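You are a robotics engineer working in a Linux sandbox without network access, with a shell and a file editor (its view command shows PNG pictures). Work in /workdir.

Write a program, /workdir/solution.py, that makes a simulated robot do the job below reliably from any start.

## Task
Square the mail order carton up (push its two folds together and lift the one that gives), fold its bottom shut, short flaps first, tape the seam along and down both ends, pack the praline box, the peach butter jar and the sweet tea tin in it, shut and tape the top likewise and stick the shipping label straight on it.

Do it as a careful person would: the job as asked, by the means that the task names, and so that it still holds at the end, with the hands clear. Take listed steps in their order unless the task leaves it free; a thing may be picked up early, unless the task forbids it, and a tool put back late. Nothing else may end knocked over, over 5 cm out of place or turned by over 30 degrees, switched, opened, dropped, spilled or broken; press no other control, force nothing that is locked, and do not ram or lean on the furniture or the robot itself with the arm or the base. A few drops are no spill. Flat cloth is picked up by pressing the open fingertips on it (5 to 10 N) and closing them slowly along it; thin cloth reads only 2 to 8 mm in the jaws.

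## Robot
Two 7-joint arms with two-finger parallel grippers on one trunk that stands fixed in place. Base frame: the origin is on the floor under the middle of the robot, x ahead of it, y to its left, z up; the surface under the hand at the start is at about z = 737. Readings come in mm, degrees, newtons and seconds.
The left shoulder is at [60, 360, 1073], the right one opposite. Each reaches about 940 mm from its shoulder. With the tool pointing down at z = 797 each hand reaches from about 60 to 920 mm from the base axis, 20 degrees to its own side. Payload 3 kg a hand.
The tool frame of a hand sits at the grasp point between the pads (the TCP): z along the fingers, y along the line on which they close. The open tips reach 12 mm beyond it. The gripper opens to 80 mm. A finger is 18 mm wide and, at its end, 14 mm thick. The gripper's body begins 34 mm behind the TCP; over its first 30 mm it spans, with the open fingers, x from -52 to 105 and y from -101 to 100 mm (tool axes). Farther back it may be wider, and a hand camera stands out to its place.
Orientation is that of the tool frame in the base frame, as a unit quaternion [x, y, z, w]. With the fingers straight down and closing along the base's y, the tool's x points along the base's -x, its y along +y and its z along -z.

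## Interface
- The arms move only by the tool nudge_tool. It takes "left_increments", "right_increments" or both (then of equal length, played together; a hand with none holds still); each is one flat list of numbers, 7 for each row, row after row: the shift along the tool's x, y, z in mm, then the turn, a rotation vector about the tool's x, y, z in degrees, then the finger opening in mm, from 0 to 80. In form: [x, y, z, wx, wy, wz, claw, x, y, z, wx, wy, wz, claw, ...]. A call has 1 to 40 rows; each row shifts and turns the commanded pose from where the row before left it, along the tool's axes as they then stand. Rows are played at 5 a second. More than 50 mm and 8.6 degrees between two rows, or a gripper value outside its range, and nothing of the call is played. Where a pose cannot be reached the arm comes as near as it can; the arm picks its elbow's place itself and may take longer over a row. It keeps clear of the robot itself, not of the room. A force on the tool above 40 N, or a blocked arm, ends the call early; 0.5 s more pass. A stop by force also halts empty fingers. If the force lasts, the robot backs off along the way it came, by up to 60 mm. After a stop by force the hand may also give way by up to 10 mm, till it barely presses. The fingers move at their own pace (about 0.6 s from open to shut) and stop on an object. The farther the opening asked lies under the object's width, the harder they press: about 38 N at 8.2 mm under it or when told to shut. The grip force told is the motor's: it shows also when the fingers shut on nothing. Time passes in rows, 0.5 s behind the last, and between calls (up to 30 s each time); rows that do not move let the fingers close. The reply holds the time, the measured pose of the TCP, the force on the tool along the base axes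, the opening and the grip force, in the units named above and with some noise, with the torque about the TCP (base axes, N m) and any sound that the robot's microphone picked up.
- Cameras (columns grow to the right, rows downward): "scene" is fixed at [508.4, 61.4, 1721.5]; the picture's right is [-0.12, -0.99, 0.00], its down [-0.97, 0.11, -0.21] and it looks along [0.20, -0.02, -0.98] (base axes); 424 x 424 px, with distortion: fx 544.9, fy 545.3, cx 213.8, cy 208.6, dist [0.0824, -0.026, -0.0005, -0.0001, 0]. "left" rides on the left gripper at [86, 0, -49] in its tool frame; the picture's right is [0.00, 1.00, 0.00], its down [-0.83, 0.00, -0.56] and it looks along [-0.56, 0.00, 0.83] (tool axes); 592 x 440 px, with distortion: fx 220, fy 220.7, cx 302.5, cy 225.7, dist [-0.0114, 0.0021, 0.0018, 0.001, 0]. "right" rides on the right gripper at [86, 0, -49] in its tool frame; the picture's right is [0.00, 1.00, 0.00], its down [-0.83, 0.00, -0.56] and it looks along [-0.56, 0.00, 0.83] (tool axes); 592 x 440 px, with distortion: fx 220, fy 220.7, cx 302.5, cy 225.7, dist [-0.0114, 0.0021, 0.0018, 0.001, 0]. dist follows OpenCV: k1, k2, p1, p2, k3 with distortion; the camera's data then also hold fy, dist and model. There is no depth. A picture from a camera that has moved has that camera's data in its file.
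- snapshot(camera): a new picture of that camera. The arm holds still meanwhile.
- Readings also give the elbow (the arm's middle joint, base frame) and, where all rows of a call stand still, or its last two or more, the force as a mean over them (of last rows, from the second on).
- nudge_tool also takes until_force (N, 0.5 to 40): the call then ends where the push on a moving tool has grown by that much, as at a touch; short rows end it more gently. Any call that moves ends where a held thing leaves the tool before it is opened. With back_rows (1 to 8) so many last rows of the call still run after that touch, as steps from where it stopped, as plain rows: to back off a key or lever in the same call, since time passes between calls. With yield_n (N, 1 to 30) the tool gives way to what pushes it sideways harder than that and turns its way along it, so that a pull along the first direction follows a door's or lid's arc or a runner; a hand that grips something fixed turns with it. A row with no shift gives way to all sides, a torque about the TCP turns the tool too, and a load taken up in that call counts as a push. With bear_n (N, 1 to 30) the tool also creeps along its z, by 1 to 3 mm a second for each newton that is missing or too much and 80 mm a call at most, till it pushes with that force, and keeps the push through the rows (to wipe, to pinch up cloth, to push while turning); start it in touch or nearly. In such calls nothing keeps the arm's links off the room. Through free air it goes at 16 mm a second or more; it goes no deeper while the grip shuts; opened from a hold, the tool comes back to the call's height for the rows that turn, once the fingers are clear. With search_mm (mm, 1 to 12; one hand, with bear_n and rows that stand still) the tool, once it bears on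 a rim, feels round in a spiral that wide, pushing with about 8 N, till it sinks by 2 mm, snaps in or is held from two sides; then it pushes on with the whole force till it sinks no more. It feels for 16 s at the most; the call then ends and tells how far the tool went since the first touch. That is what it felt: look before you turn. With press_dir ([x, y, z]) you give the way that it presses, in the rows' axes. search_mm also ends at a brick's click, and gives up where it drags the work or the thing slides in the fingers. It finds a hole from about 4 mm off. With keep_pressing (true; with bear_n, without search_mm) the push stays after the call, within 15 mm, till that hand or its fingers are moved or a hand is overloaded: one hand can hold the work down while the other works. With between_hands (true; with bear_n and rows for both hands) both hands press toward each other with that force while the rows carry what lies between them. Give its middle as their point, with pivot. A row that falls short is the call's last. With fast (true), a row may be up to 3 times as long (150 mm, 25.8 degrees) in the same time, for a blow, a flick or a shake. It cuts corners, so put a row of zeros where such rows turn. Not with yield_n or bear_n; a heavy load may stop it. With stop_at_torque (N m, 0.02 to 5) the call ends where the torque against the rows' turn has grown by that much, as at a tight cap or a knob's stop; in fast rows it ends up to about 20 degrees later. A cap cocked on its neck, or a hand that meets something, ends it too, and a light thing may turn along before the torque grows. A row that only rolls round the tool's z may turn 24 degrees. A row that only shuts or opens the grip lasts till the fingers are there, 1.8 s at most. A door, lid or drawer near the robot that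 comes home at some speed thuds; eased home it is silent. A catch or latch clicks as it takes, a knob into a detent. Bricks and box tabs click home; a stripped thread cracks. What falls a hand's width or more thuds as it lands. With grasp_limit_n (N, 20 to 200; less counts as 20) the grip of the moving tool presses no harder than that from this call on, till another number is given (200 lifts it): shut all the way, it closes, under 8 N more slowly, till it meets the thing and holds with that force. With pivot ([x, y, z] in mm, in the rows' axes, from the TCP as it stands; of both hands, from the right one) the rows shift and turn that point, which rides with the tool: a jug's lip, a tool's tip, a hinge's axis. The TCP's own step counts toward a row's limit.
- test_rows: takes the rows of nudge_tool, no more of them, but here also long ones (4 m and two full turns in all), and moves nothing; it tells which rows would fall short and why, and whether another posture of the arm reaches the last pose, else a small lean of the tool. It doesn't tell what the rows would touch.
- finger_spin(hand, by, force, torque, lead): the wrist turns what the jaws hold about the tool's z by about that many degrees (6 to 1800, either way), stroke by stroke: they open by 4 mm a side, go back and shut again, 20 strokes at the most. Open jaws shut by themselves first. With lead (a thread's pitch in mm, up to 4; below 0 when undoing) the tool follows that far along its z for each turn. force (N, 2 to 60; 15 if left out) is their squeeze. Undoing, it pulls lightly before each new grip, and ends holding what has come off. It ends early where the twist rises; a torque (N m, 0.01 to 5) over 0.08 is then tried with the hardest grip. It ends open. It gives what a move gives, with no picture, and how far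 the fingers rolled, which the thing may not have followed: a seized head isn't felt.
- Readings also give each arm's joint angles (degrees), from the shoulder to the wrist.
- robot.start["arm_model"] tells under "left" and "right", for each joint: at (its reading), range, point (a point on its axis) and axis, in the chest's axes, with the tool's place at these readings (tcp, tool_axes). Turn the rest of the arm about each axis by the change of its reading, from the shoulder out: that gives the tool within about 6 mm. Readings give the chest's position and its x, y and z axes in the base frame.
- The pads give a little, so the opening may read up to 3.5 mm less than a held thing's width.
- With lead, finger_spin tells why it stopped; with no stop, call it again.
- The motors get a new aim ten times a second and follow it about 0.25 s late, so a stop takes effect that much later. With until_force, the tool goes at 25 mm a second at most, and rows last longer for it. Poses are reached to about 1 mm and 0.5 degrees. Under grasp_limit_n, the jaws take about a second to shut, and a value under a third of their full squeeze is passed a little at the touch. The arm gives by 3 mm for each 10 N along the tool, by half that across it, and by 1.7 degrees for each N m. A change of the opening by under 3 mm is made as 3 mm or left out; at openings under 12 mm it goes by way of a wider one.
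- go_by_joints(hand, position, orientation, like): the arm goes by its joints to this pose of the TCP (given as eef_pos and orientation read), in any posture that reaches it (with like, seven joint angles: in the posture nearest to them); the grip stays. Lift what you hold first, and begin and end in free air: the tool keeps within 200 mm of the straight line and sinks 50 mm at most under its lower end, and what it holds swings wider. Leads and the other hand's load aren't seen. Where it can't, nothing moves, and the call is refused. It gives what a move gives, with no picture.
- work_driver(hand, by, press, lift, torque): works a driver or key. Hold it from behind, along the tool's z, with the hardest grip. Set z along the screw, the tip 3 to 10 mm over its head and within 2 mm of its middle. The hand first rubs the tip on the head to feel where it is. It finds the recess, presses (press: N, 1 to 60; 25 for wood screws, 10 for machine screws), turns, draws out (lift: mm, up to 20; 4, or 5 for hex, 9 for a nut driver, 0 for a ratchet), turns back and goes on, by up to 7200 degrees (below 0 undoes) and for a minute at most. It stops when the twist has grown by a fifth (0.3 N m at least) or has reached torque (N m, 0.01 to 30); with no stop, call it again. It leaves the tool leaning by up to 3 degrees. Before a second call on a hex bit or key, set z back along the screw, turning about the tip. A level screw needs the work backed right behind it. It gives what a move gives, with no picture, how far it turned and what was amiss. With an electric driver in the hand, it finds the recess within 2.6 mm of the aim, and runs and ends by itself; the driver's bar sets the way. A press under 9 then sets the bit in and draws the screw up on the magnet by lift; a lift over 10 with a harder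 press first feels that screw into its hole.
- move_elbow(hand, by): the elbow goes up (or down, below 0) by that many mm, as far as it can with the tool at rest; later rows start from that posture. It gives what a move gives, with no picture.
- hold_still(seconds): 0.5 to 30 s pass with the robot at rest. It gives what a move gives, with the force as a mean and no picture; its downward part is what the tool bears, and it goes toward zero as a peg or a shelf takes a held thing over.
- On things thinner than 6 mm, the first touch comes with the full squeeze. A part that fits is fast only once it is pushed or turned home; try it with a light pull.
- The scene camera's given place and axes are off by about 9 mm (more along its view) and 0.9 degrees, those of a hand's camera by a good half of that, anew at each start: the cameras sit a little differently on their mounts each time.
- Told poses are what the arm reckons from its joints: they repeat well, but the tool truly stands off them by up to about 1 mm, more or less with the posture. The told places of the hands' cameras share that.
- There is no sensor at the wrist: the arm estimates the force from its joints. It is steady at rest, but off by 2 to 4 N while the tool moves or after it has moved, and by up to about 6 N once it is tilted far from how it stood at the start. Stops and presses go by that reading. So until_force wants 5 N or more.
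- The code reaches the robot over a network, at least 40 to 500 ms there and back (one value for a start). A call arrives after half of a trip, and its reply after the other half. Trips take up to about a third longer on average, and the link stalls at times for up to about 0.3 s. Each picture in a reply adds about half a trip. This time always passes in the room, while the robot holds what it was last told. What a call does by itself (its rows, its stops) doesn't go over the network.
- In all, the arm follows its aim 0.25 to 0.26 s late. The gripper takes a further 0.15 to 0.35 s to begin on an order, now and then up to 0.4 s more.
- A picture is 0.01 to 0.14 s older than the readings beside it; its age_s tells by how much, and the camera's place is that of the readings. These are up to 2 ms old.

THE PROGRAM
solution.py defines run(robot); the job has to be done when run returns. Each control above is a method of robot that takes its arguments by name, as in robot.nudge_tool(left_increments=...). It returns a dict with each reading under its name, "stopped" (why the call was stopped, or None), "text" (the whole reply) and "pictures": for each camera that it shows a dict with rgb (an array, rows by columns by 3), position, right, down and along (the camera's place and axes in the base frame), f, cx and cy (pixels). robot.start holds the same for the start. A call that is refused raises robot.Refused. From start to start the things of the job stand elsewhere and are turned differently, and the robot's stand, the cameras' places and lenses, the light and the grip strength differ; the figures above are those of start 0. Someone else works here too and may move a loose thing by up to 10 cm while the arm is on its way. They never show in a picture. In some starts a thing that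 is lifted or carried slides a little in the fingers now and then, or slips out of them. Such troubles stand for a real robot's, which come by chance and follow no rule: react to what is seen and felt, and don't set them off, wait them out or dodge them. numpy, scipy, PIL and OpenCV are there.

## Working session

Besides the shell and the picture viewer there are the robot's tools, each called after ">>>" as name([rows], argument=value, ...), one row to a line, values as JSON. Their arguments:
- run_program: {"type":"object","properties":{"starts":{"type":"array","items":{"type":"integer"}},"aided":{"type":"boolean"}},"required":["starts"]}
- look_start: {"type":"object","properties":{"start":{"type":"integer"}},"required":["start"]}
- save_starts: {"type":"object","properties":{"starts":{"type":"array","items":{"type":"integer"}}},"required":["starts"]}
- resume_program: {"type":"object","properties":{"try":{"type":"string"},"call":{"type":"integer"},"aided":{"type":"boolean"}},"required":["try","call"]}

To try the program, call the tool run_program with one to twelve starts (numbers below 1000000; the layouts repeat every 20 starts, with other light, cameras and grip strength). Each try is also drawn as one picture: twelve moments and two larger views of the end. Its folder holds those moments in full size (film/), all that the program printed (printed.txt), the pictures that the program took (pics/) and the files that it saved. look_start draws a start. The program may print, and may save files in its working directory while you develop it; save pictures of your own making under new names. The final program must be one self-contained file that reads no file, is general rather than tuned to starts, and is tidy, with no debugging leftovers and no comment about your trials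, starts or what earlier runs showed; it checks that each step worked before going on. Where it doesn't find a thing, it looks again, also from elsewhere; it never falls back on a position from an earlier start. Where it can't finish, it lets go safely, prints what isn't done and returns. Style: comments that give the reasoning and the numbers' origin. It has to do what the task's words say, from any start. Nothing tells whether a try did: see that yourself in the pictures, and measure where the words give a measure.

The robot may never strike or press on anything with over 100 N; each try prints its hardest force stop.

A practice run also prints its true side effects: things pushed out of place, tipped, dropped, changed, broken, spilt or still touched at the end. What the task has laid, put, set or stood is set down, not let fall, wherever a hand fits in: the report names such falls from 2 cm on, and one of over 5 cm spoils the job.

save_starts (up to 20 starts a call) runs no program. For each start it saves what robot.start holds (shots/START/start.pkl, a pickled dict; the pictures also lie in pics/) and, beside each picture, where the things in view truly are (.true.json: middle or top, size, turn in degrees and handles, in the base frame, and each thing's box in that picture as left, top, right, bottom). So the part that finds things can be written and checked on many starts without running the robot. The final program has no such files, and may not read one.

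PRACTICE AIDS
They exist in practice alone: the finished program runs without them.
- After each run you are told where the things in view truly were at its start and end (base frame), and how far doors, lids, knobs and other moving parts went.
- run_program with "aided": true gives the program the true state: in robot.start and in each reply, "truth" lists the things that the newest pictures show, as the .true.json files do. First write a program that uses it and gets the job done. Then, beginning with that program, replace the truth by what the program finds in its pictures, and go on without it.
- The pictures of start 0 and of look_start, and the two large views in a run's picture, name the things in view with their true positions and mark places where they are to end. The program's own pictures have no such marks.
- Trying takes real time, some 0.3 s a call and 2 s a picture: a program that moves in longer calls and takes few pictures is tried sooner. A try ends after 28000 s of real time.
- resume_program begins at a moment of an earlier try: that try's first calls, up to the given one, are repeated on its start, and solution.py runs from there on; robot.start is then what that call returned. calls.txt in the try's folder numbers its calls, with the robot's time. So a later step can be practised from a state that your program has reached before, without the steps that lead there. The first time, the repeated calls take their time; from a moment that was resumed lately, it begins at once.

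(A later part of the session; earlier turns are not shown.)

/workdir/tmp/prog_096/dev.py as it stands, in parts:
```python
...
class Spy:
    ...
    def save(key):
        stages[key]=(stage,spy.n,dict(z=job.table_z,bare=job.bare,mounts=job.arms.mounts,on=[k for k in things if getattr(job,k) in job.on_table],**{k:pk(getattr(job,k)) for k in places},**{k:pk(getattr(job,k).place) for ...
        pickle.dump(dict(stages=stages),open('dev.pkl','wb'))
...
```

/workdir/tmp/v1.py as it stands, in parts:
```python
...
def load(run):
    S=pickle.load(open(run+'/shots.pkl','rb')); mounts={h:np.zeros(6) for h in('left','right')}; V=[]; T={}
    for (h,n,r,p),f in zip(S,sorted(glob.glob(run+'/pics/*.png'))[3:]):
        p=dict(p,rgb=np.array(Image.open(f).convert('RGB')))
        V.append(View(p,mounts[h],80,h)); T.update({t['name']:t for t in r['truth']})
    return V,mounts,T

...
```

>>> run_program(starts=[230,231,232,233,234,235,236,237,238,239])

```text
start 230: the program ran to its end; ended at 1186 s after 546 calls; force stops 0; side effects: none; picture: runs/096_start230/film.png
truly, at the start (base frame, mm): mail order carton middle [674.0, -92.0, 736.0], turned -72.0 degrees; praline box middle [744.0, 168.0, 754.0], turned 96.0 degrees; mail order carton inside top [632.0, -106.0, 808.0], turned -72.0 degrees; peach butter jar middle [615.0, -373.0, 767.0], turned -83.0 degrees; sweet tea tin middle [658.0, 138.0, 768.0], turned -104.0 degrees; shipping label middle [845.0, 151.0, 809.0], turned -103.0 degrees; mail order carton back bottom flap middle [636.0, -252.0, 745.0], turned to 0.0 degrees (shut 90.0, open 0.0); mail order carton front bottom flap middle [592.0, -119.0, 736.0], turned to 0.0 degrees (shut 90.0, open 0.0); mail order carton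 left bottom flap middle [586.0, -89.0, 742.0], turned to 0.0 degrees (shut 90.0, open 0.0); mail order carton back wall middle [718.0, -225.0, 745.0], turned to 178.0 degrees (shut 90.0, open 0.0); mail order carton left wall middle [665.0, -63.0, 742.0], turned to 2.0 degrees (shut 90.0, open 0.0); red tape gun middle [699.0, -491.0, 763.0], turned 6.0 degrees; mail order carton left top flap middle [743.0, -37.0, 742.0], turned to 0.0 degrees (shut 90.0, open 0.0); mail order carton back top flap middle [800.0, -197.0, 745.0], turned to 0.0 degrees (shut 90.0, open 0.0)
truly, at the end (base frame, mm): mail order carton middle [634.0, -128.0, 787.0], turned 174.0 degrees; shipping label middle [632.0, -89.0, 840.0], turned -96.0 degrees; mail order carton front top flap middle [637.0, -93.0, 837.0], turned to 90.3 degrees (shut 90.0, open 0.0); mail order carton back top flap middle [644.0, -21.0, 837.0], turned to 90.3 degrees (shut 90.0, open 0.0); mail order carton right top flap middle [575.0, -50.0, 834.0], turned to 90.0 degrees (shut 90.0, open 0.0); mail order carton back wall middle [648.0, 15.0, 787.0], turned to 90.2 degrees (shut 90.0, open 0.0); mail order carton left top flap middle [707.0, -63.0, 834.0], turned to 89.9 degrees (shut 90.0, open 0.0); mail order carton right wall middle [540.0, -46.0, 787.0], turned to 89.8 degrees (shut 90.0, open 0.0); mail order carton left wall middle [742.0, -67.0, 787.0], turned to 89.8 degrees (shut 90.0, open 0.0); label feeder middle [875.0, 144.0, 772.0], turned -103.0 degrees; red tape gun middle [698.0, -488.0, 763.0], turned 6.0 degrees
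truly, parts that move: mail order carton back bottom flap turns from 90 (shut) to 0 (open) degrees: 0 at the start, -2.5 to 90.3 on the way, 90 at the end; mail order carton front bottom flap turns from 90 (shut) to 0 (open) degrees: 0 at the start, -1.5 to 90.3 on the way, 90 at the end; mail order carton left bottom flap turns from 90 (shut) to 0 (open) degrees: 0 at the start, 0 to 101 on the way, 89.7 at the end; mail order carton back wall turns from 90 (shut) to 0 (open) degrees: 178 at the start, 46.8 to 178 on the way, 90.2 at the end; mail order carton left wall turns from 90 (shut) to 0 (open) degrees: 2 at the start, 2 to 133.2 on the way, 89.8 at the end; mail order carton left top flap turns from 90 (shut) to 0 (open) degrees: 0 at the start, -9.7 to 99.9 on the way, 89.9 at the end; mail order carton back top flap turns from 90 (shut) to 0 (open) degrees: 0 at the start, -114.8 to 90.4 on the way, 90.3 at the end; mail order carton front top flap turns from 90 (shut) to 0 (open) degrees: 0 at the start, -114.4 to 90.3 on the way, 90.3 at the end
The parcel is packed, taped and labelled.

start 231: the program ran to its end; ended at 1074 s after 537 calls; force stops 0; side effects: none; picture: runs/096_start231/film.png
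truly, at the start (base frame, mm): mail order carton middle [681.0, 27.0, 743.0], turned -93.0 degrees; praline box middle [756.0, 266.0, 761.0], turned 66.0 degrees; mail order carton inside top [636.0, 30.0, 814.0], turned -93.0 degrees; peach butter jar middle [665.0, -250.0, 774.0], turned -52.0 degrees; sweet tea tin middle [643.0, 231.0, 774.0], turned 11.0 degrees; shipping label middle [870.0, 201.0, 816.0], turned -121.0 degrees; mail order carton back wall middle [673.0, -112.0, 751.0], turned to 178.0 degrees (shut 90.0, open 0.0); mail order carton back bottom flap middle [586.0, -107.0, 751.0], turned to 0.0 degrees (shut 90.0, open 0.0); mail order carton back top flap middle [759.0, -117.0, 751.0], turned to 0.0 degrees (shut 90.0, open 0.0); red tape gun middle [760.0, -376.0, 770.0], turned 7.0 degrees; mail order carton front bottom flap middle [595.0, 32.0, 743.0], turned to 0.0 degrees (shut 90.0, open 0.0); mail order carton left wall middle [683.0, 57.0, 749.0], turned to 2.0 degrees (shut 90.0, open 0.0); mail order carton front top flap middle [767.0, 22.0, 743.0], turned to 0.0 degrees (shut 90.0, open 0.0); mail order carton left bottom flap middle [600.0, 62.0, 749.0], turned to 0.0 degrees (shut 90.0, open 0.0); mail order carton left top flap middle [765.0, 53.0, 749.0], turned to 0.0 degrees (shut 90.0, open 0.0)
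truly, at the end (base frame, mm): mail order carton middle [655.0, -71.0, 793.0], turned 174.0 degrees; shipping label middle [655.0, -31.0, 846.0], turned -96.0 degrees; mail order carton front top flap middle [659.0, -35.0, 844.0], turned to 90.2 degrees (shut 90.0, open 0.0); mail order carton back top flap middle [666.0, 36.0, 844.0], turned to 90.3 degrees (shut 90.0, open 0.0); mail order carton right top flap middle [597.0, 8.0, 840.0], turned to 89.9 degrees (shut 90.0, open 0.0); mail order carton back wall middle [670.0, 72.0, 793.0], turned to 90.2 degrees (shut 90.0, open 0.0); mail order carton left top flap middle [728.0, -7.0, 840.0], turned to 89.9 degrees (shut 90.0, open 0.0); mail order carton right wall middle [561.0, 12.0, 793.0], turned to 89.8 degrees (shut 90.0, open 0.0); mail order carton left wall middle [764.0, -11.0, 793.0], turned to 89.8 degrees (shut 90.0, open 0.0); mail order carton back bottom flap middle [666.0, 36.0, 743.0], turned to 90.0 degrees (shut 90.0, open 0.0); label feeder middle [896.0, 185.0, 778.0], turned -121.0 degrees; red tape gun middle [760.0, -376.0, 770.0], turned 8.0 degrees
truly, parts that move: mail order carton back wall turns from 90 (shut) to 0 (open) degrees: 178 at the start, 45.7 to 178 on the way, 90.2 at the end; mail order carton back bottom flap turns from 90 (shut) to 0 (open) degrees: 0 at the start, -1.5 to 90.3 on the way, 90 at the end; mail order carton back top flap turns from 90 (shut) to 0 (open) degrees: 0 at the start, -115.7 to 90.4 on the way, 90.3 at the end; mail order carton front bottom flap turns from 90 (shut) to 0 (open) degrees: 0 at the start, -1.5 to 90.3 on the way, 90 at the end; mail order carton left wall turns from 90 (shut) to 0 (open) degrees: 2 at the start, 2 to 134.3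 on the way, 89.8 at the end; mail order carton front top flap turns from 90 (shut) to 0 (open) degrees: 0 at the start, -115.2 to 90.3 on the way, 90.2 at the end; mail order carton left bottom flap turns from 90 (shut) to 0 (open) degrees: 0 at the start, 0 to 100.3 on the way, 89.7 at the end; mail order carton left top flap turns from 90 (shut) to 0 (open) degrees: 0 at the start, -9.1 to 101.3 on the way, 89.9 at the end
The parcel is packed, taped and labelled.

start 232: the program ran to its end; ended at 1011 s after 532 calls; force stops 0; side effects: none; picture: runs/096_start232/film.png
truly, at the start (base frame, mm): mail order carton middle [716.0, -35.0, 739.0], turned -86.0 degrees; praline box middle [690.0, 268.0, 757.0], turned 178.0 degrees; mail order carton inside top [671.0, -38.0, 811.0], turned -86.0 degrees; peach butter jar middle [651.0, -360.0, 770.0], turned -76.0 degrees; sweet tea tin middle [652.0, 172.0, 771.0], turned -172.0 degrees; shipping label middle [812.0, 177.0, 812.0], turned -86.0 degrees; mail order carton back bottom flap middle [638.0, -180.0, 748.0], turned to 0.0 degrees (shut 90.0, open 0.0); mail order carton back wall middle [725.0, -174.0, 748.0], turned to 178.0 degrees (shut 90.0, open 0.0); mail order carton front bottom flap middle [629.0, -40.0, 739.0], turned to 0.0 degrees (shut 90.0, open 0.0); mail order carton back top flap middle [811.0, -169.0, 748.0], turned to 0.0 degrees (shut 90.0, open 0.0); mail order carton left bottom flap middle [631.0, -10.0, 745.0], turned to 0.0 degrees (shut 90.0, open 0.0); red tape gun middle [794.0, -417.0, 766.0], turned 14.0 degrees; label feeder middle [843.0, 179.0, 775.0], turned -86.0 degrees; mail order carton left wall middle [714.0, -5.0, 745.0], turned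 to 2.0 degrees (shut 90.0, open 0.0); mail order carton front top flap middle [802.0, -29.0, 739.0], turned to 0.0 degrees (shut 90.0, open 0.0); mail order carton left top flap middle [796.0, 1.0, 745.0], turned to 0.0 degrees (shut 90.0, open 0.0)
truly, at the end (base frame, mm): mail order carton middle [680.0, -107.0, 790.0], turned -172.0 degrees; shipping label middle [673.0, -70.0, 842.0], turned -82.0 degrees; mail order carton back top flap middle [664.0, 0.0, 840.0], turned to 90.3 degrees (shut 90.0, open 0.0); mail order carton front top flap middle [675.0, -72.0, 840.0], turned to 90.2 degrees (shut 90.0, open 0.0); mail order carton right top flap middle [604.0, -46.0, 837.0], turned to 89.9 degrees (shut 90.0, open 0.0); mail order carton back wall middle [659.0, 35.0, 790.0], turned to 90.2 degrees (shut 90.0, open 0.0); mail order carton left top flap middle [735.0, -27.0, 837.0], turned to 89.9 degrees (shut 90.0, open 0.0); mail order carton right wall middle [568.0, -51.0, 790.0], turned to 89.8 degrees (shut 90.0, open 0.0); mail order carton left wall middle [770.0, -21.0, 790.0], turned to 89.8 degrees (shut 90.0, open 0.0); label feeder middle [843.0, 179.0, 775.0], turned -86.0 degrees; red tape gun middle [794.0, -415.0, 766.0], turned 14.0 degrees
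truly, parts that move: mail order carton back bottom flap turns from 90 (shut) to 0 (open) degrees: 0 at the start, -1.5 to 90.3 on the way, 90 at the end; mail order carton back wall turns from 90 (shut) to 0 (open) degrees: 178 at the start, 45 to 178 on the way, 90.2 at the end; mail order carton front bottom flap turns from 90 (shut) to 0 (open) degrees: 0 at the start, -0.9 to 90.3 on the way, 90 at the end; mail order carton back top flap turns from 90 (shut) to 0 (open) degrees: 0 at the start, -115.7 to 90.4 on the way, 90.3 at the end; mail order carton left bottom flap turns from 90 (shut) to 0 (open) degrees: 0 at the start, 0 to 100.6 on the way, 89.7 at the end; mail order carton left wall turns from 90 (shut) to 0 (open) degrees: 2 at the start, 2 to 135 on the way, 89.8 at the end; mail order carton front top flap turns from 90 (shut) to 0 (open) degrees: 0 at the start, -113.8 to 90.3 on the way, 90.2 at the end; mail order carton left top flap turns from 90 (shut) to 0 (open) degrees: 0 at the start, -9 to 99.8 on the way, 89.9 at the end
The parcel is packed, taped and labelled.

start 233: the program ran to its end; ended at 1163 s after 522 calls; force stops 0; side effects: none; picture: runs/096_start233/film.png
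truly, at the start (base frame, mm): mail order carton middle [726.0, 58.0, 739.0], turned -94.0 degrees; praline box middle [707.0, 234.0, 757.0], turned 137.0 degrees; mail order carton inside top [681.0, 61.0, 811.0], turned -94.0 degrees; peach butter jar middle [619.0, -255.0, 771.0], turned -84.0 degrees; sweet tea tin middle [666.0, 349.0, 771.0], turned -101.0 degrees; shipping label middle [849.0, 255.0, 813.0], turned -94.0 degrees; mail order carton back bottom flap middle [630.0, -75.0, 748.0], turned to 0.0 degrees (shut 90.0, open 0.0); mail order carton back wall middle [716.0, -81.0, 748.0], turned to 178.0 degrees (shut 90.0, open 0.0); mail order carton back top flap middle [802.0, -87.0, 748.0], turned to 0.0 degrees (shut 90.0, open 0.0); red tape gun middle [753.0, -331.0, 766.0], turned 6.0 degrees; mail order carton front bottom flap middle [640.0, 64.0, 739.0], turned to 0.0 degrees (shut 90.0, open 0.0); mail order carton left bottom flap middle [645.0, 94.0, 746.0], turned to 0.0 degrees (shut 90.0, open 0.0); mail order carton left wall middle [728.0, 88.0, 746.0], turned to 2.0 degrees (shut 90.0, open 0.0)
truly, at the end (base frame, mm): mail order carton middle [668.0, -39.0, 790.0], turned 174.0 degrees; shipping label middle [669.0, 1.0, 843.0], turned -97.0 degrees; mail order carton front top flap middle [672.0, -3.0, 840.0], turned to 90.2 degrees (shut 90.0, open 0.0); mail order carton back top flap middle [680.0, 69.0, 840.0], turned to 90.3 degrees (shut 90.0, open 0.0); mail order carton right top flap middle [611.0, 40.0, 837.0], turned to 89.9 degrees (shut 90.0, open 0.0); mail order carton back wall middle [684.0, 104.0, 790.0], turned to 90.2 degrees (shut 90.0, open 0.0); mail order carton left top flap middle [742.0, 25.0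, 837.0], turned to 89.9 degrees (shut 90.0, open 0.0); mail order carton right wall middle [575.0, 44.0, 790.0], turned to 89.9 degrees (shut 90.0, open 0.0); mail order carton left wall middle [778.0, 21.0, 790.0], turned to 89.9 degrees (shut 90.0, open 0.0); label feeder middle [880.0, 253.0, 775.0], turned -94.0 degrees; red tape gun middle [754.0, -327.0, 766.0], turned 7.0 degrees
truly, parts that move: mail order carton back bottom flap turns from 90 (shut) to 0 (open) degrees: 0 at the start, -1.6 to 90.3 on the way, 90 at the end; mail order carton back wall turns from 90 (shut) to 0 (open) degrees: 178 at the start, 45 to 178 on the way, 90.2 at the end; mail order carton back top flap turns from 90 (shut) to 0 (open) degrees: 0 at the start, -114.8 to 90.5 on the way, 90.3 at the end; mail order carton front bottom flap turns from 90 (shut) to 0 (open) degrees: 0 at the start, -0.7 to 90.3 on the way, 90 at the end; mail order carton left bottom flap turns from 90 (shut) to 0 (open) degrees: 0 at the start, 0 to 101.6 on the way, 89.7 at the end; mail order carton left wall turns from 90 (shut) to 0 (open) degrees: 2 at the start, 2 to 135 on the way, 89.9 at the end; mail order carton left top flap turns from 90 (shut) to 0 (open) degrees: 0 at the start, -9.9 to 100.2 on the way, 89.9 at the end; mail order carton front top flap turns from 90 (shut) to 0 (open) degrees: 0 at the start, -116.1 to 90.3 on the way, 90.2 at the end
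The parcel is packed, taped and labelled.

start 234: the program ran to its end; ended at 1020 s after 546 calls; force stops 0; side effects: none; picture: runs/096_start234/film.png
truly, at the start (base frame, mm): mail order carton middle [703.0, -62.0, 738.0], turned -75.0 degrees; praline box middle [714.0, 126.0, 757.0], turned -34.0 degrees; mail order carton inside top [660.0, -73.0, 810.0], turned -75.0 degrees; peach butter jar middle [614.0, -316.0, 770.0], turned -82.0 degrees; sweet tea tin middle [607.0, 182.0, 770.0], turned 131.0 degrees; shipping label middle [858.0, 197.0, 812.0], turned -122.0 degrees; mail order carton back bottom flap middle [656.0, -219.0, 747.0], turned to 0.0 degrees (shut 90.0, open 0.0); mail order carton front bottom flap middle [620.0, -84.0, 738.0], turned to 0.0 degrees (shut 90.0, open 0.0); mail order carton back wall middle [739.0, -197.0, 747.0], turned to 178.0 degrees (shut 90.0, open 0.0); mail order carton left bottom flap middle [616.0, -54.0, 745.0], turned to 0.0 degrees (shut 90.0, open 0.0); mail order carton left wall middle [696.0, -33.0, 745.0], turned to 2.0 degrees (shut 90.0, open 0.0); red tape gun middle [703.0, -464.0, 766.0], turned 0.0 degrees; mail order carton back top flap middle [823.0, -175.0, 747.0], turned to 0.0 degrees (shut 90.0, open 0.0); mail order carton left top flap middle [775.0, -11.0, 745.0], turned to 0.0 degrees (shut 90.0, open 0.0); label feeder middle [884.0, 181.0, 774.0], turned -122.0 degrees
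truly, at the end (base frame, mm): mail order carton middle [648.0, -112.0, 789.0], turned 174.0 degrees; shipping label middle [647.0, -73.0, 841.0], turned -96.0 degrees; mail order carton front top flap middle [652.0, -77.0, 839.0], turned to 90.3 degrees (shut 90.0, open 0.0); mail order carton back top flap middle [659.0, -5.0, 839.0], turned to 90.3 degrees (shut 90.0, open 0.0); mail order carton right top flap middle [590.0, -34.0, 836.0], turned to 89.9 degrees (shut 90.0, open 0.0); mail order carton back wall middle [663.0, 30.0, 789.0], turned to 90.2 degrees (shut 90.0, open 0.0); mail order carton left top flap middle [721.0, -48.0, 836.0], turned to 89.9 degrees (shut 90.0, open 0.0); mail order carton right wall middle [554.0, -30.0, 789.0], turned to 89.8 degrees (shut 90.0, open 0.0); mail order carton left wall middle [757.0, -52.0, 789.0], turned to 89.8 degrees (shut 90.0, open 0.0); label feeder middle [884.0, 181.0, 774.0], turned -122.0 degrees; red tape gun middle [703.0, -463.0, 766.0], turned -1.0 degrees
truly, parts that move: mail order carton back bottom flap turns from 90 (shut) to 0 (open) degrees: 0 at the start, -1.5 to 90.3 on the way, 90 at the end; mail order carton front bottom flap turns from 90 (shut) to 0 (open) degrees: 0 at the start, -0.5 to 90.3 on the way, 90 at the end; mail order carton back wall turns from 90 (shut) to 0 (open) degrees: 178 at the start, 45 to 178 on the way, 90.2 at the end; mail order carton left bottom flap turns from 90 (shut) to 0 (open) degrees: 0 at the start, 0 to 100.4 on the way, 89.7 at the end; mail order carton left wall turns from 90 (shut) to 0 (open) degrees: 2 at the start, 2 to 135 on the way, 89.8 at the end; mail order carton back top flap turns from 90 (shut) to 0 (open) degrees: 0 at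 the start, -114.4 to 90.5 on the way, 90.3 at the end; mail order carton left top flap turns from 90 (shut) to 0 (open) degrees: 0 at the start, -9.6 to 99.4 on the way, 89.9 at the end; mail order carton front top flap turns from 90 (shut) to 0 (open) degrees: 0 at the start, -113.9 to 90.3 on the way, 90.3 at the end
The parcel is packed, taped and labelled.

start 235: the program ran to its end; ended at 1130 s after 602 calls; force stops 0; side effects: none; picture: runs/096_start235/film.png
truly, at the start (base frame, mm): mail order carton middle [741.0, 34.0, 742.0], turned -94.0 degrees; praline box middle [756.0, 222.0, 760.0], turned 118.0 degrees; mail order carton inside top [697.0, 37.0, 813.0], turned -94.0 degrees; peach butter jar middle [735.0, -243.0, 773.0], turned -81.0 degrees; sweet tea tin middle [748.0, 338.0, 773.0], turned -155.0 degrees; shipping label middle [847.0, 235.0, 815.0], turned -89.0 degrees; mail order carton right bottom flap middle [648.0, -130.0, 744.0], turned to -0.0 degrees (shut 90.0, open 0.0); mail order carton back bottom flap middle [646.0, -100.0, 751.0], turned to 0.0 degrees (shut 90.0, open 0.0); mail order carton back wall middle [732.0, -105.0, 751.0], turned to 178.0 degrees (shut 90.0, open 0.0); mail order carton back top flap middle [818.0, -111.0, 751.0], turned to 0.0 degrees (shut 90.0, open 0.0); mail order carton left bottom flap middle [661.0, 69.0, 748.0], turned to 0.0 degrees (shut 90.0, open 0.0); mail order carton front bottom flap middle [655.0, 40.0, 742.0], turned to 0.0 degrees (shut 90.0, open 0.0); red tape gun middle [909.0, -361.0, 769.0], turned 8.0 degrees; mail order carton left wall middle [743.0, 64.0, 748.0], turned to 2.0 degrees (shut 90.0, open 0.0); mail order carton front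 top flap middle [827.0, 29.0, 742.0], turned to 0.0 degrees (shut 90.0, open 0.0); mail order carton left top flap middle [825.0, 59.0, 748.0], turned to 0.0 degrees (shut 90.0, open 0.0)
truly, at the end (base frame, mm): mail order carton middle [704.0, -86.0, 792.0], turned 173.0 degrees; praline box middle [737.0, -20.0, 767.0], turned 172.0 degrees; mail order carton inside top [713.0, -14.0, 748.0], turned 173.0 degrees; shipping label middle [847.0, 235.0, 815.0], turned -89.0 degrees; mail order carton front top flap middle [707.0, -62.0, 870.0], turned to 41.3 degrees (shut 90.0, open 0.0); mail order carton back top flap middle [719.0, 33.0, 869.0], turned to 42.2 degrees (shut 90.0, open 0.0); mail order carton right top flap middle [647.0, -6.0, 842.0], turned to 86.1 degrees (shut 90.0, open 0.0); mail order carton back wall middle [722.0, 57.0, 792.0], turned to 90.2 degrees (shut 90.0, open 0.0); red tape gun middle [824.0, -243.0, 769.0], turned -162.0 degrees; mail order carton right wall middle [612.0, -1.0, 792.0], turned to 89.8 degrees (shut 90.0, open 0.0); mail order carton left top flap middle [779.0, -23.0, 842.0], turned to 85.9 degrees (shut 90.0, open 0.0); label feeder middle [878.0, 235.0, 777.0], turned -89.0 degrees; mail order carton front bottom flap middle [708.0, -50.0, 742.0], turned to 90.0 degrees (shut 90.0, open 0.0)
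truly, parts that move: mail order carton right bottom flap turns from 90 (shut) to 0 (open) degrees: -0 at the start, -0 to 98.4 on the way, 89.7 at the end; mail order carton back bottom flap turns from 90 (shut) to 0 (open) degrees: 0 at the start, -1.5 to 90.3 on the way, 90 at the end; mail order carton back wall turns from 90 (shut) to 0 (open) degrees: 178 at the start, 45 to 178 on the way, 90.2 at the end; mail order carton back top flap turns from 90 (shut) to 0 (open) degrees: 0 at the start, -114.3 to 90.4 on the way, 42.2 at the end; mail order carton left bottom flap turns from 90 (shut) to 0 (open) degrees: 0 at the start, 0 to 100.3 on the way, 89.7 at the end; mail order carton front bottom flap turns from 90 (shut) to 0 (open) degrees: 0 at the start, -1.5 to 90.3 on the way, 90 at the end; mail order carton left wall turns from 90 (shut) to 0 (open) degrees: 2 at the start, 2 to 135 on the way, 89.8 at the end; mail order carton front top flap turns from 90 (shut) to 0 (open) degrees: 0 at the start, -114.8 to 90.3 on the way, 41.3 at the end
Trying to pack the goods: the praline box cannot be packed from where it is.
Trying to tape the top: it has slipped out of the right hand.
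Trying to tape the top: it has slipped out of the right hand.
Trying to tape the top: the tape gun has fallen where the hand cannot get at it.
Trying to tape the top: the tape gun has fallen where the hand cannot get at it.
Not done: tape the top; stick the label on; see the label sit straight; leave the tape gun in its place

start 236: the program ran to its end; ended at 1076 s after 529 calls; force stops 0; side effects: none; picture: runs/096_start236/film.png
truly, at the start (base frame, mm): mail order carton middle [703.0, -126.0, 740.0], turned -77.0 degrees; praline box middle [720.0, 155.0, 759.0], turned -20.0 degrees; mail order carton inside top [659.0, -135.0, 812.0], turned -77.0 degrees; peach butter jar middle [678.0, -417.0, 772.0], turned -68.0 degrees; sweet tea tin middle [720.0, 43.0, 772.0], turned -114.0 degrees; shipping label middle [912.0, 72.0, 814.0], turned -64.0 degrees; mail order carton back bottom flap middle [649.0, -281.0, 749.0], turned to 0.0 degrees (shut 90.0, open 0.0); mail order carton front bottom flap middle [619.0, -144.0, 740.0], turned to 0.0 degrees (shut 90.0, open 0.0); mail order carton left bottom flap middle [616.0, -114.0, 747.0], turned to 0.0 degrees (shut 90.0, open 0.0); mail order carton back wall middle [733.0, -262.0, 749.0], turned to 178.0 degrees (shut 90.0, open 0.0); mail order carton left wall middle [696.0, -96.0, 747.0], turned to 2.0 degrees (shut 90.0, open 0.0)
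truly, at the end (base frame, mm): mail order carton middle [670.0, -234.0, 791.0], turned 172.0 degrees; shipping label middle [674.0, -194.0, 844.0], turned -99.0 degrees; mail order carton back top flap middle [685.0, -128.0, 842.0], turned to 90.2 degrees (shut 90.0, open 0.0); mail order carton front top flap middle [675.0, -199.0, 842.0], turned to 90.2 degrees (shut 90.0, open 0.0); mail order carton right top flap middle [614.0, -154.0, 838.0], turned to 89.9 degrees (shut 90.0, open 0.0); mail order carton back wall middle [690.0, -92.0, 791.0], turned to 90.2 degrees (shut 90.0, open 0.0); mail order carton left top flap middle [745.0, -173.0, 838.0], turned to 89.9 degrees (shut 90.0, open 0.0); mail order carton right wall middle [579.0, -149.0, 791.0], turned to 89.8 degrees (shut 90.0, open 0.0); mail order carton left wall middle [781.0, -178.0, 791.0], turned to 89.8 degrees (shut 90.0, open 0.0); red tape gun middle [734.0, -554.0, 768.0], turned -5.0 degrees; label feeder middle [940.0, 85.0, 776.0], turned -64.0 degrees
truly, parts that move: mail order carton back bottom flap turns from 90 (shut) to 0 (open) degrees: 0 at the start, -1.5 to 90.3 on the way, 90 at the end; mail order carton front bottom flap turns from 90 (shut) to 0 (open) degrees: 0 at the start, -0.5 to 90.3 on the way, 90 at the end; mail order carton left bottom flap turns from 90 (shut) to 0 (open) degrees: 0 at the start, 0 to 100.8 on the way, 89.7 at the end; mail order carton back wall turns from 90 (shut) to 0 (open) degrees: 178 at the start, 45 to 178 on the way, 90.2 at the end; mail order carton left wall turns from 90 (shut) to 0 (open) degrees: 2 at the start, 2 to 135 on the way, 89.8 at the end; mail order carton back top flap turns from 90 (shut) to 0 (open) degrees: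 0 at the start, -115 to 90.5 on the way, 90.2 at the end; mail order carton left top flap turns from 90 (shut) to 0 (open) degrees: 0 at the start, -9.9 to 100.6 on the way, 89.9 at the end; mail order carton front top flap turns from 90 (shut) to 0 (open) degrees: 0 at the start, -116.1 to 90.3 on the way, 90.2 at the end
The parcel is packed, taped and labelled.

start 237: the program ran to its end; ended at 1175 s after 610 calls; force stops 0; side effects: none; picture: runs/096_start237/film.png
truly, at the start (base frame, mm): mail order carton middle [698.0, -83.0, 747.0], turned -91.0 degrees; praline box middle [693.0, 197.0, 765.0], turned -124.0 degrees; mail order carton inside top [654.0, -82.0, 819.0], turned -91.0 degrees; peach butter jar middle [627.0, -370.0, 778.0], turned -78.0 degrees; sweet tea tin middle [593.0, 98.0, 779.0], turned -79.0 degrees; shipping label middle [837.0, 99.0, 820.0], turned -94.0 degrees; mail order carton left bottom flap middle [616.0, -52.0, 753.0], turned to 0.0 degrees (shut 90.0, open 0.0); mail order carton back bottom flap middle [611.0, -222.0, 756.0], turned to 0.0 degrees (shut 90.0, open 0.0); mail order carton left wall middle [699.0, -53.0, 753.0], turned to 2.0 degrees (shut 90.0, open 0.0); label feeder middle [868.0, 97.0, 783.0], turned -94.0 degrees; mail order carton right bottom flap middle [614.0, -252.0, 749.0], turned to -0.0 degrees (shut 90.0, open 0.0); mail order carton front bottom flap middle [612.0, -82.0, 747.0], turned to 0.0 degrees (shut 90.0, open 0.0); mail order carton back wall middle [697.0, -223.0, 756.0], turned to 178.0 degrees (shut 90.0, open 0.0); mail order carton right wall middle [697.0, -253.0, 749.0], turned to 2.0 degrees (shut 90.0, open 0.0); mail order carton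 left top flap middle [781.0, -54.0, 753.0], turned to 0.0 degrees (shut 90.0, open 0.0); mail order carton front top flap middle [785.0, -84.0, 747.0], turned to 0.0 degrees (shut 90.0, open 0.0)
truly, at the end (base frame, mm): mail order carton middle [621.0, -125.0, 798.0], turned 172.0 degrees; shipping label middle [622.0, -86.0, 850.0], turned -98.0 degrees; mail order carton front top flap middle [626.0, -89.0, 848.0], turned to 90.2 degrees (shut 90.0, open 0.0); mail order carton back top flap middle [636.0, -18.0, 848.0], turned to 90.3 degrees (shut 90.0, open 0.0); mail order carton right top flap middle [566.0, -44.0, 844.0], turned to 89.9 degrees (shut 90.0, open 0.0); mail order carton back wall middle [641.0, 18.0, 798.0], turned to 90.2 degrees (shut 90.0, open 0.0); mail order carton left top flap middle [697.0, -63.0, 844.0], turned to 89.9 degrees (shut 90.0, open 0.0); mail order carton right wall middle [530.0, -39.0, 798.0], turned to 89.8 degrees (shut 90.0, open 0.0); mail order carton left wall middle [732.0, -67.0, 798.0], turned to 89.8 degrees (shut 90.0, open 0.0); label feeder middle [867.0, 97.0, 783.0], turned -94.0 degrees; carton leaflet middle [927.0, -214.0, 878.0], turned -89.0 degrees; red tape gun middle [719.0, -498.0, 774.0], turned -5.0 degrees
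truly, parts that move: mail order carton left bottom flap turns from 90 (shut) to 0 (open) degrees: 0 at the start, 0 to 100.6 on the way, 89.7 at the end; mail order carton back bottom flap turns from 90 (shut) to 0 (open) degrees: 0 at the start, -2.4 to 90.3 on the way, 90 at the end; mail order carton left wall turns from 90 (shut) to 0 (open) degrees: 2 at the start, 2 to 135 on the way, 89.8 at the end; mail order carton right bottom flap turns from 90 (shut) to 0 (open) degrees: -0 at the start, -0 to 100.1 on the way, 89.7 at the end; mail order carton front bottom flap turns from 90 (shut) to 0 (open) degrees: 0 at the start, -1.5 to 90.3 on the way, 90 at the end; mail order carton back wall turns from 90 (shut) to 0 (open) degrees: 178 at the start, 45 to 178 on the way, 90.2 at the end; mail order carton right wall turns from 90 (shut) to 0 (open) degrees: 2 at the start, 2 to 135 on the way, 89.8 at the end; mail order carton left top flap turns from 90 (shut) to 0 (open) degrees: 0 at the start, -9.6 to 100.7 on the way, 89.9 at the end
Trying to tape the top: no tape shows on the seam's far half and the seam's near half.
The parcel is packed, taped and labelled.

start 238: the program ran to its end; ended at 1081 s after 522 calls; force stops 0; side effects: none; picture: runs/096_start238/film.png
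truly, at the start (base frame, mm): mail order carton middle [724.0, -71.0, 743.0], turned -82.0 degrees; praline box middle [696.0, 199.0, 761.0], turned 112.0 degrees; mail order carton inside top [680.0, -78.0, 815.0], turned -82.0 degrees; peach butter jar middle [605.0, -316.0, 774.0], turned -113.0 degrees; sweet tea tin middle [866.0, 63.0, 775.0], turned 40.0 degrees; shipping label middle [833.0, 190.0, 816.0], turned -104.0 degrees; mail order carton back bottom flap middle [659.0, -223.0, 752.0], turned to 0.0 degrees (shut 90.0, open 0.0); mail order carton back wall middle [744.0, -210.0, 752.0], turned to 178.0 degrees (shut 90.0, open 0.0); mail order carton front bottom flap middle [638.0, -84.0, 743.0], turned to 0.0 degrees (shut 90.0, open 0.0); red tape gun middle [710.0, -413.0, 770.0], turned -6.0 degrees; label feeder middle [863.0, 183.0, 779.0], turned -104.0 degrees; mail order carton left bottom flap middle [638.0, -54.0, 749.0], turned to 0.0 degrees (shut 90.0, open 0.0); mail order carton left wall middle [719.0, -42.0, 749.0], turned to 2.0 degrees (shut 90.0, open 0.0); mail order carton back top flap middle [830.0, -197.0, 752.0], turned to 0.0 degrees (shut 90.0, open 0.0)
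truly, at the end (base frame, mm): mail order carton middle [618.0, -108.0, 794.0], turned 174.0 degrees; shipping label middle [620.0, -71.0, 846.0], turned -96.0 degrees; mail order carton front top flap middle [622.0, -73.0, 844.0], turned to 90.3 degrees (shut 90.0, open 0.0); mail order carton back top flap middle [629.0, -1.0, 844.0], turned to 90.3 degrees (shut 90.0, open 0.0); mail order carton right top flap middle [560.0, -30.0, 840.0], turned to 89.9 degrees (shut 90.0, open 0.0); mail order carton back wall middle [633.0, 35.0, 794.0], turned to 90.2 degrees (shut 90.0, open 0.0); mail order carton left top flap middle [691.0, -44.0, 840.0], turned to 89.9 degrees (shut 90.0, open 0.0); mail order carton right wall middle [524.0, -25.0, 794.0], turned to 89.8 degrees (shut 90.0, open 0.0); mail order carton left wall middle [727.0, -48.0, 794.0], turned to 89.8 degrees (shut 90.0, open 0.0); red tape gun middle [713.0, -413.0, 770.0], turned -6.0 degrees; label feeder middle [863.0, 183.0, 779.0], turned -104.0 degrees
truly, parts that move: mail order carton back bottom flap turns from 90 (shut) to 0 (open) degrees: 0 at the start, -3.1 to 90.4 on the way, 90 at the end; mail order carton back wall turns from 90 (shut) to 0 (open) degrees: 178 at the start, 45 to 178 on the way, 90.2 at the end; mail order carton front bottom flap turns from 90 (shut) to 0 (open) degrees: 0 at the start, -0.9 to 90.3 on the way, 90 at the end; mail order carton left bottom flap turns from 90 (shut) to 0 (open) degrees: 0 at the start, 0 to 101.1 on the way, 89.7 at the end; mail order carton left wall turns from 90 (shut) to 0 (open) degrees: 2 at the start, 2 to 135 on the way, 89.8 at the end; mail order carton back top flap turns from 90 (shut) to 0 (open) degrees: 0 at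 the start, -115.2 to 90.5 on the way, 90.3 at the end; mail order carton left top flap turns from 90 (shut) to 0 (open) degrees: 0 at the start, -9.1 to 100.6 on the way, 89.9 at the end; mail order carton front top flap turns from 90 (shut) to 0 (open) degrees: 0 at the start, -115.1 to 90.3 on the way, 90.3 at the end
The parcel is packed, taped and labelled.

start 239: the program ran to its end; ended at 1040 s after 512 calls; force stops 0; side effects: none; picture: runs/096_start239/film.png
truly, at the start (base frame, mm): mail order carton middle [694.0, -4.0, 736.0], turned -70.0 degrees; praline box middle [634.0, 291.0, 754.0], turned -114.0 degrees; mail order carton inside top [652.0, -19.0, 808.0], turned -70.0 degrees; peach butter jar middle [717.0, -314.0, 767.0], turned -81.0 degrees; sweet tea tin middle [651.0, 164.0, 768.0], turned 82.0 degrees; shipping label middle [827.0, 167.0, 809.0], turned -93.0 degrees; mail order carton back bottom flap middle [659.0, -165.0, 745.0], turned to 0.0 degrees (shut 90.0, open 0.0); mail order carton front bottom flap middle [612.0, -33.0, 736.0], turned to 0.0 degrees (shut 90.0, open 0.0); mail order carton left bottom flap middle [606.0, -3.0, 742.0], turned to 0.0 degrees (shut 90.0, open 0.0); mail order carton back wall middle [741.0, -136.0, 745.0], turned to 178.0 degrees (shut 90.0, open 0.0); mail order carton left wall middle [683.0, 25.0, 742.0], turned to 2.0 degrees (shut 90.0, open 0.0); mail order carton back top flap middle [822.0, -106.0, 745.0], turned to 0.0 degrees (shut 90.0, open 0.0); mail order carton front top flap middle [775.0, 25.0, 736.0], turned to 0.0 degrees (shut 90.0, open 0.0); mail order carton left top flap middle [761.0, 52.0, 742.0], turned to 0.0 degrees (shut 90.0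, open 0.0); red tape gun middle [801.0, -441.0, 763.0], turned -1.0 degrees
truly, at the end (base frame, mm): mail order carton middle [663.0, -87.0, 787.0], turned -177.0 degrees; shipping label middle [657.0, -48.0, 839.0], turned -87.0 degrees; mail order carton front top flap middle [661.0, -51.0, 837.0], turned to 90.2 degrees (shut 90.0, open 0.0); mail order carton back top flap middle [657.0, 21.0, 837.0], turned to 90.3 degrees (shut 90.0, open 0.0); mail order carton right top flap middle [593.0, -19.0, 833.0], turned to 89.9 degrees (shut 90.0, open 0.0); mail order carton back wall middle [655.0, 56.0, 787.0], turned to 90.3 degrees (shut 90.0, open 0.0); mail order carton left top flap middle [725.0, -12.0, 833.0], turned to 89.9 degrees (shut 90.0, open 0.0); mail order carton right wall middle [557.0, -21.0, 787.0], turned to 89.7 degrees (shut 90.0, open 0.0); mail order carton left wall middle [761.0, -10.0, 787.0], turned to 89.7 degrees (shut 90.0, open 0.0); label feeder middle [858.0, 165.0, 772.0], turned -93.0 degrees; red tape gun middle [801.0, -439.0, 763.0], turned 0.0 degrees
truly, parts that move: mail order carton back bottom flap turns from 90 (shut) to 0 (open) degrees: 0 at the start, -2.4 to 90.3 on the way, 90 at the end; mail order carton front bottom flap turns from 90 (shut) to 0 (open) degrees: 0 at the start, -1.5 to 90.3 on the way, 90 at the end; mail order carton left bottom flap turns from 90 (shut) to 0 (open) degrees: 0 at the start, 0 to 102.5 on the way, 89.7 at the end; mail order carton back wall turns from 90 (shut) to 0 (open) degrees: 178 at the start, 45 to 178 on the way, 90.3 at the end; mail order carton left wall turns from 90 (shut) to 0 (open) degrees: 2 at the start, 2 to 135 on the way, 89.7 at the end; mail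 order carton back top flap turns from 90 (shut) to 0 (open) degrees: 0 at the start, -115.6 to 90.5 on the way, 90.3 at the end; mail order carton front top flap turns from 90 (shut) to 0 (open) degrees: 0 at the start, -114.7 to 90.3 on the way, 90.2 at the end; mail order carton left top flap turns from 90 (shut) to 0 (open) degrees: 0 at the start, -9.1 to 101.1 on the way, 89.9 at the end
The parcel is packed, taped and labelled.
```

```bash
cd /workdir && export OMP_NUM_THREADS=1 && cat tools/proof.py && cat tools/dv.py && python tools/proof.py 096 230 231 232 233 234
```

```text
"""proof.py RUN [starts]: per start: bottom far, bottom near, packed, top far, top near, end"""
import sys,glob,json,numpy as np,cv2
from PIL import Image
rows=[]
for d in sorted(glob.glob(f'/workdir/runs/{sys.argv[1]}_*')):
    if sys.argv[2:] and d.split('start')[1] not in sys.argv[2:]: continue
    F=sorted(glob.glob(d+'/pics/*.png'))[3:]; J=[json.load(open(f[:-3]+'json')) for f in F]
    P=np.array([j['position'] for j in J]); A=np.array([j['along'] for j in J]); D=np.array([j['down'] for j in J])
    near=[i for i in range(12,len(F)) if abs(A[i,2]+.707)<.012 and A[i,0]>.45]
    if len(near)<2: print(d,'no tape views'); continue
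    far=lambda i:max((i-2,i-1),key=lambda k:P[k,0])
    hi=[i for i in near if P[i,2]>P[near[-1],2]+40]; b,t=hi[-1],near[-1]
    c=P[t]+260*A[t]+[60,0,0]
    pk=[i for i in range(b,t) if np.linalg.norm((P[i]-c)[:2])<150 and 130<P[i,2]-c[2]<230]
    def crop(i,p,r):
        im=np.array(Image.open(F[i]).convert('RGB')); j=J[i]; R=np.array([j['right'],j['down'],j['along']])
        z=(p-P[i]); L=np.linalg.norm(z); z/=L; x=-np.array(j['right']); x-=z*(x@z); x/=np.linalg.norm(x); y=np.cross(z,x)
        u,v=np.meshgrid(np.linspace(-r,r,250),np.linspace(-r*.76,r*.76,190)); q=(L*z+u[...,None]*x+v[...,None]*y)@R.T
        return cv2.remap(im,np.float32(q[...,0]/q[...,2]*j['f']+j['cx']),np.float32(q[...,1]/q[...,2]*j['f']+j['cy']),cv2.INTER_CUBIC)
    cb=P[b]+260*A[b]+[60,0,0]; e=P[-1]+360*A[-1]
    row=np.hstack([crop(far(b),cb+[80,0,-25],120),crop(b,cb+[-50,0,-25],150),crop(pk[-1],c-[0,0,40],140),crop(far(t),c+[80,0,-25],120),crop(t,c+[-50,0,-25],150),crop(len(F)-1,e,150)])
    cv2.putText(row,d.split('start')[1],(3,16),0,.6,(255,255,0),2); rows.append(row)
Image.fromarray(np.vstack(rows)).save('/workdir/tmp/a.png')
"""offline access to the program's vision"""
import glob,pickle,time,sys,os,json
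from PIL import Image
for f in ('10_geometry','20_arms','30_vision','35_things','40_job'):
    exec(compile(open(f'/workdir/prog/{f}.py').read(),f'/workdir/prog/{f}.py','exec'))
np.set_printoptions(precision=1,suppress=True,linewidth=200); cv2.setNumThreads(1)
def load49(run):
    S=pickle.load(open(run+'/shots.pkl','rb')); V=[]; T={}
    Ct=np.array([[0,1,0],[-.8267,0,-.5627],[-.5627,0,.8267]]).T
    for (h,n,r,p),f in zip(S,sorted(glob.glob(run+'/pics/*.png'))[3:]):
        p=dict(p,rgb=np.array(Image.open(f).convert('RGB'))); R=np.column_stack([p[k] for k in('right','down','along')])@Ct.T
        V.append(View(p,1 if h=='left' else -1,Pose(p['position']-R@[86,0,-49],R,80),np.zeros(6))); T.update({t['name']:t for t in r['truth']})
    calibrate(V,738)
    return V,T
def draw(view,*models,s=2):
    im=cv2.resize(view.rgb,None,fx=s,fy=s,interpolation=cv2.INTER_CUBIC)
    for m in models:
        seen=view.sees(m[0],m[2])
        for uv,q in zip(view.pixels(m[0])[seen],view.support(m[0],m[1],True)[seen]): cv2.circle(im,tuple(np.int32(np.round((uv+.5)*s-.5))),1,(0,255,0) if q>.3 else (255,0,255),-1)
    return im[::-1,::-1]
def save(ims,cols,f='/workdir/tmp/a.png'):
    h=max(i.shape[0] for i in ims); w=max(i.shape[1] for i in ims); W=np.zeros((h*((len(ims)+cols-1)//cols),w*cols,3),np.uint8)
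    for k,i in enumerate(ims): W[h*(k//cols):h*(k//cols)+i.shape[0],w*(k%cols):w*(k%cols)+i.shape[1]]=i
    Image.fromarray(W).save(f)
class Run:
    def __init__(s,name):
        s.dir=f'/workdir/runs/{name}'; D=pickle.load(open(s.dir+'/dev.pkl','rb')); vars(s).update(D); s.files=sorted(glob.glob(s.dir+'/pics/*.png'))[-len(s.shots):]
    def view(s,i):
        d=s.shots[i]; return View(dict(d['pic'],rgb=np.array(Image.open(s.files[i]).convert('RGB'))),d['hand'],Pose(*d['tool']),s.mounts[d['hand']])
def unpk(d):
    p=object.__new__(globals()[d[0]]); vars(p).update(d[1]); return p
class Final:
    """pictures of a run of the final build"""
    def __init__(s,name):
        s.dir=f'/workdir/runs/{name}'; s.files={int(os.path.basename(f).split('_')[0]):f for f in glob.glob(s.dir+'/pics/*.png')}; s.files.pop(0,None)
        c=s.dir+'/cal.pkl'
        if os.path.exists(c): s.mounts,s.z=pickle.load(open(c,'rb')); return
        s.mounts={1:np.zeros(6),-1:np.zeros(6)}; V=[s.view(i) for i in sorted(s.files)[:10]]; s.mounts=calibrate(V,737)
        s.z=np.mean([t.shape.find(V,740,free_height=True)[0].origin[2] for t in (label_on_feeder(),tape_gun())]); pickle.dump((s.mounts,s.z),open(c,'wb'))
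    def view(s,i):
        f=s.files[i]; p=dict(json.load(open(f[:-3]+'json')),rgb=np.array(Image.open(f).convert('RGB'))); h=1 if 'left' in f else -1
        R=np.column_stack([p[k] for k in('right','down','along')])@np.array([[0,1,0],[-.8267,0,-.5627],[-.5627,0,.8267]])
        return View(p,h,Pose(p['position']-R@[86,0,-49],R,80),s.mounts[h])
```

View /workdir/tmp/a.png

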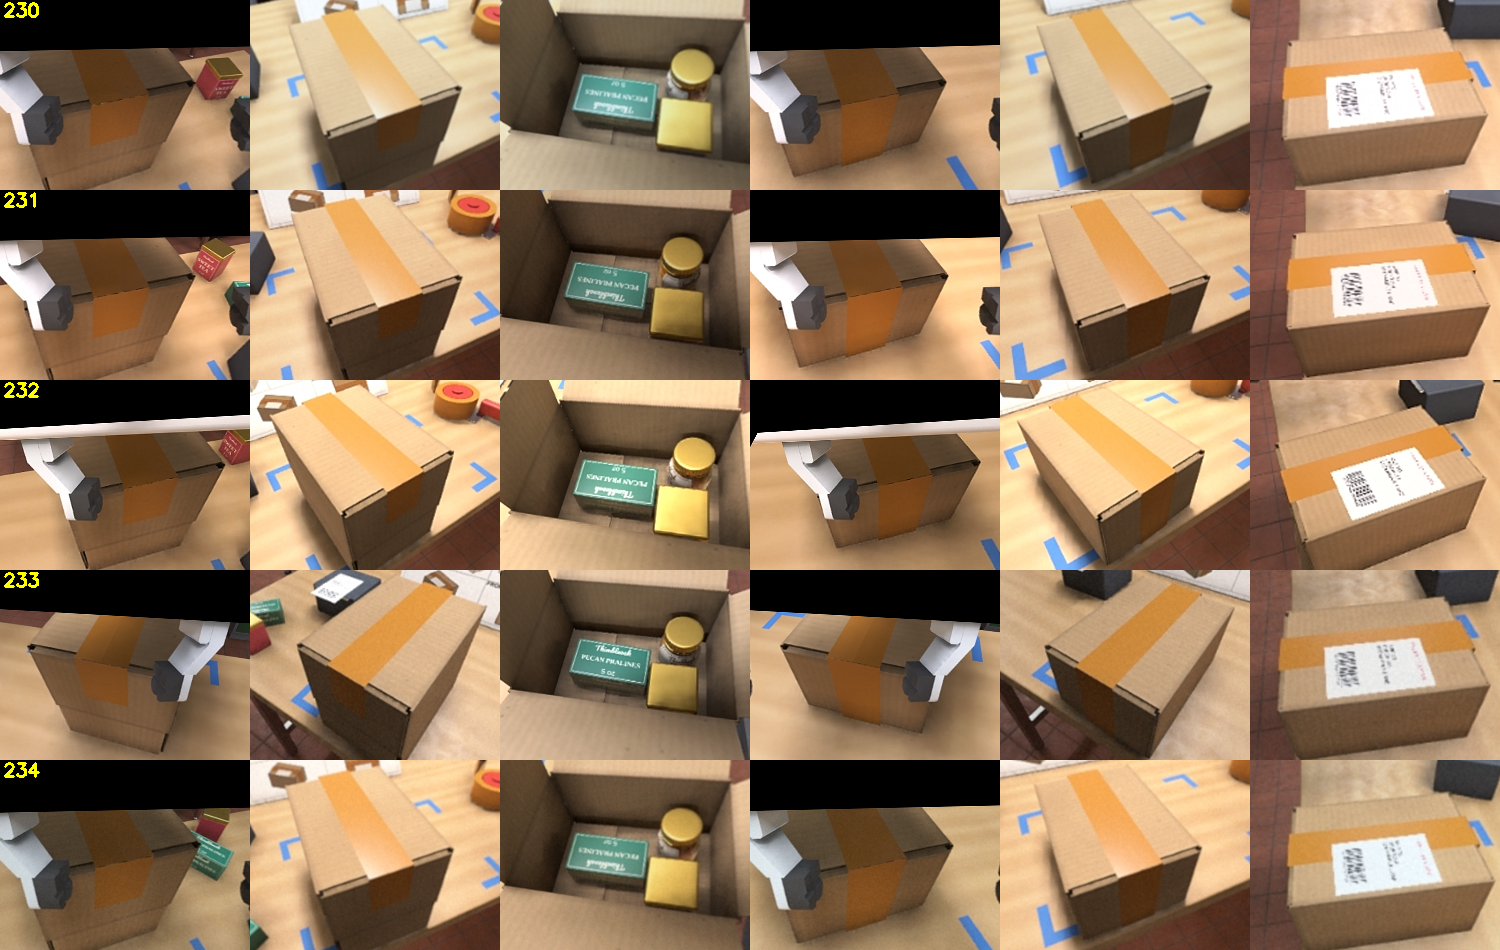

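```bash
cd /workdir && export OMP_NUM_THREADS=1 && python tools/proof.py 096 236 237 238 239; python - <<'E'
import glob,json,numpy as np
from PIL import Image
d='/workdir/runs/096_start237'
F=sorted(glob.glob(d+'/pics/*.png'))[3:]; J=[json.load(open(f[:-3]+'json')) for f in F]
A=np.array([j['along'] for j in J]); near=[i for i in range(12,len(F)) if abs(A[i,2]+.707)<.012 and A[i,0]>.45]
print([F[i][-14:] for i in near]); i=near[-2]
im=Image.new('RGB',(592*3,880))
for k,n in enumerate((i-3,i-2,i-1,i,near[-1]-3,near[-1])): im.paste(Image.open(F[n]).rotate(180),(592*(k%3),440*(k//3))); print(F[n][-14:])
im.save('/workdir/tmp/b.png')
E
grep -n "def tape_support" -A32 prog/35_things.py
```

```text
['s/275_left.png', 's/526_left.png', 's/627_left.png']
s/466_left.png
/521_right.png
s/522_left.png
s/526_left.png
s/574_left.png
s/627_left.png
270:    def tape_support(self, views):
271-        """For each stretch of the 48 mm tape, how well the best view shows its two edges. It may
272-        lie up to 12 mm off the seam."""
273-        body = block((2 - END, END - 2), (-HALF_WIDTH, HALF_WIDTH), (-self.top, -2))
274-        offsets = np.array([(x, y, 0) for x in steps(-4, 4, 2) for y in steps(-12, 12, 1)]) @ self.R.T
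275-        supports = {}
276-        for part, line in (("far end", [(END, -8), (END, -38)]), ("seam's far half", [(95, 0), (0, 0)]),
277-                           ("seam's near half", [(0, 0), (-95, 0)]), ("near end", [(-END, -8), (-END, -38)])):
278-            edges = figure([[(x, y, z) for x, z in line] for y in (-24, 24)], [body], 3)
279-            points, tangents, blocks = edges.posed(self(0, 0, self.top), self.R)
280-            shown = [view.support(offsets[:, None] + points, tangents) * view.sees(points, blocks) for view in views]
281-            supports[part] = np.mean(shown, axis=2).max()
282-        return supports
283-
284-    def fitted(self, views, reach, leeway):
285-        """The carton as the views show it, sought up to reach mm and, for its flaps, leeway
286-        degrees from this one, and the support of that fit. Given the carton's place each flap's
287-        angle can be sought by itself, so a plain grid search is affordable."""
288-        spun = min(reach / 3, 18)
289-        shifts, yaws = steps(-reach, reach, max(4, reach / 20)), steps(-spun, spun, 2)
290-        offsets = np.array([(x, y, 0) for x in shifts for y in shifts])
291-        angles = [self.angles[which] for which in FLAPS]
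292-        square = self.hinge == UPRIGHT or min(angles[2:]) > FOLDED      # the folded bottom keeps it so
293-        corner = 90 if square else self.corner
294-        parts = carton_parts(self.hinge, corner, angles)
295-
296-        def votes(part, others):
297-            """The support for a part at every yaw and offset; an edge that does not show counts against it."""
298-            points, _, blocks = joined([part, *others]).posed(self.origin, self.R)
299-            total = np.zeros((len(yaws), len(offsets)))
300-            for view in views:
301-                seen = np.flatnonzero(view.sees(points[:len(part.points)], blocks))[::2]
302-                for i, yaw in enumerate(yaws if len(seen) else ()):
```

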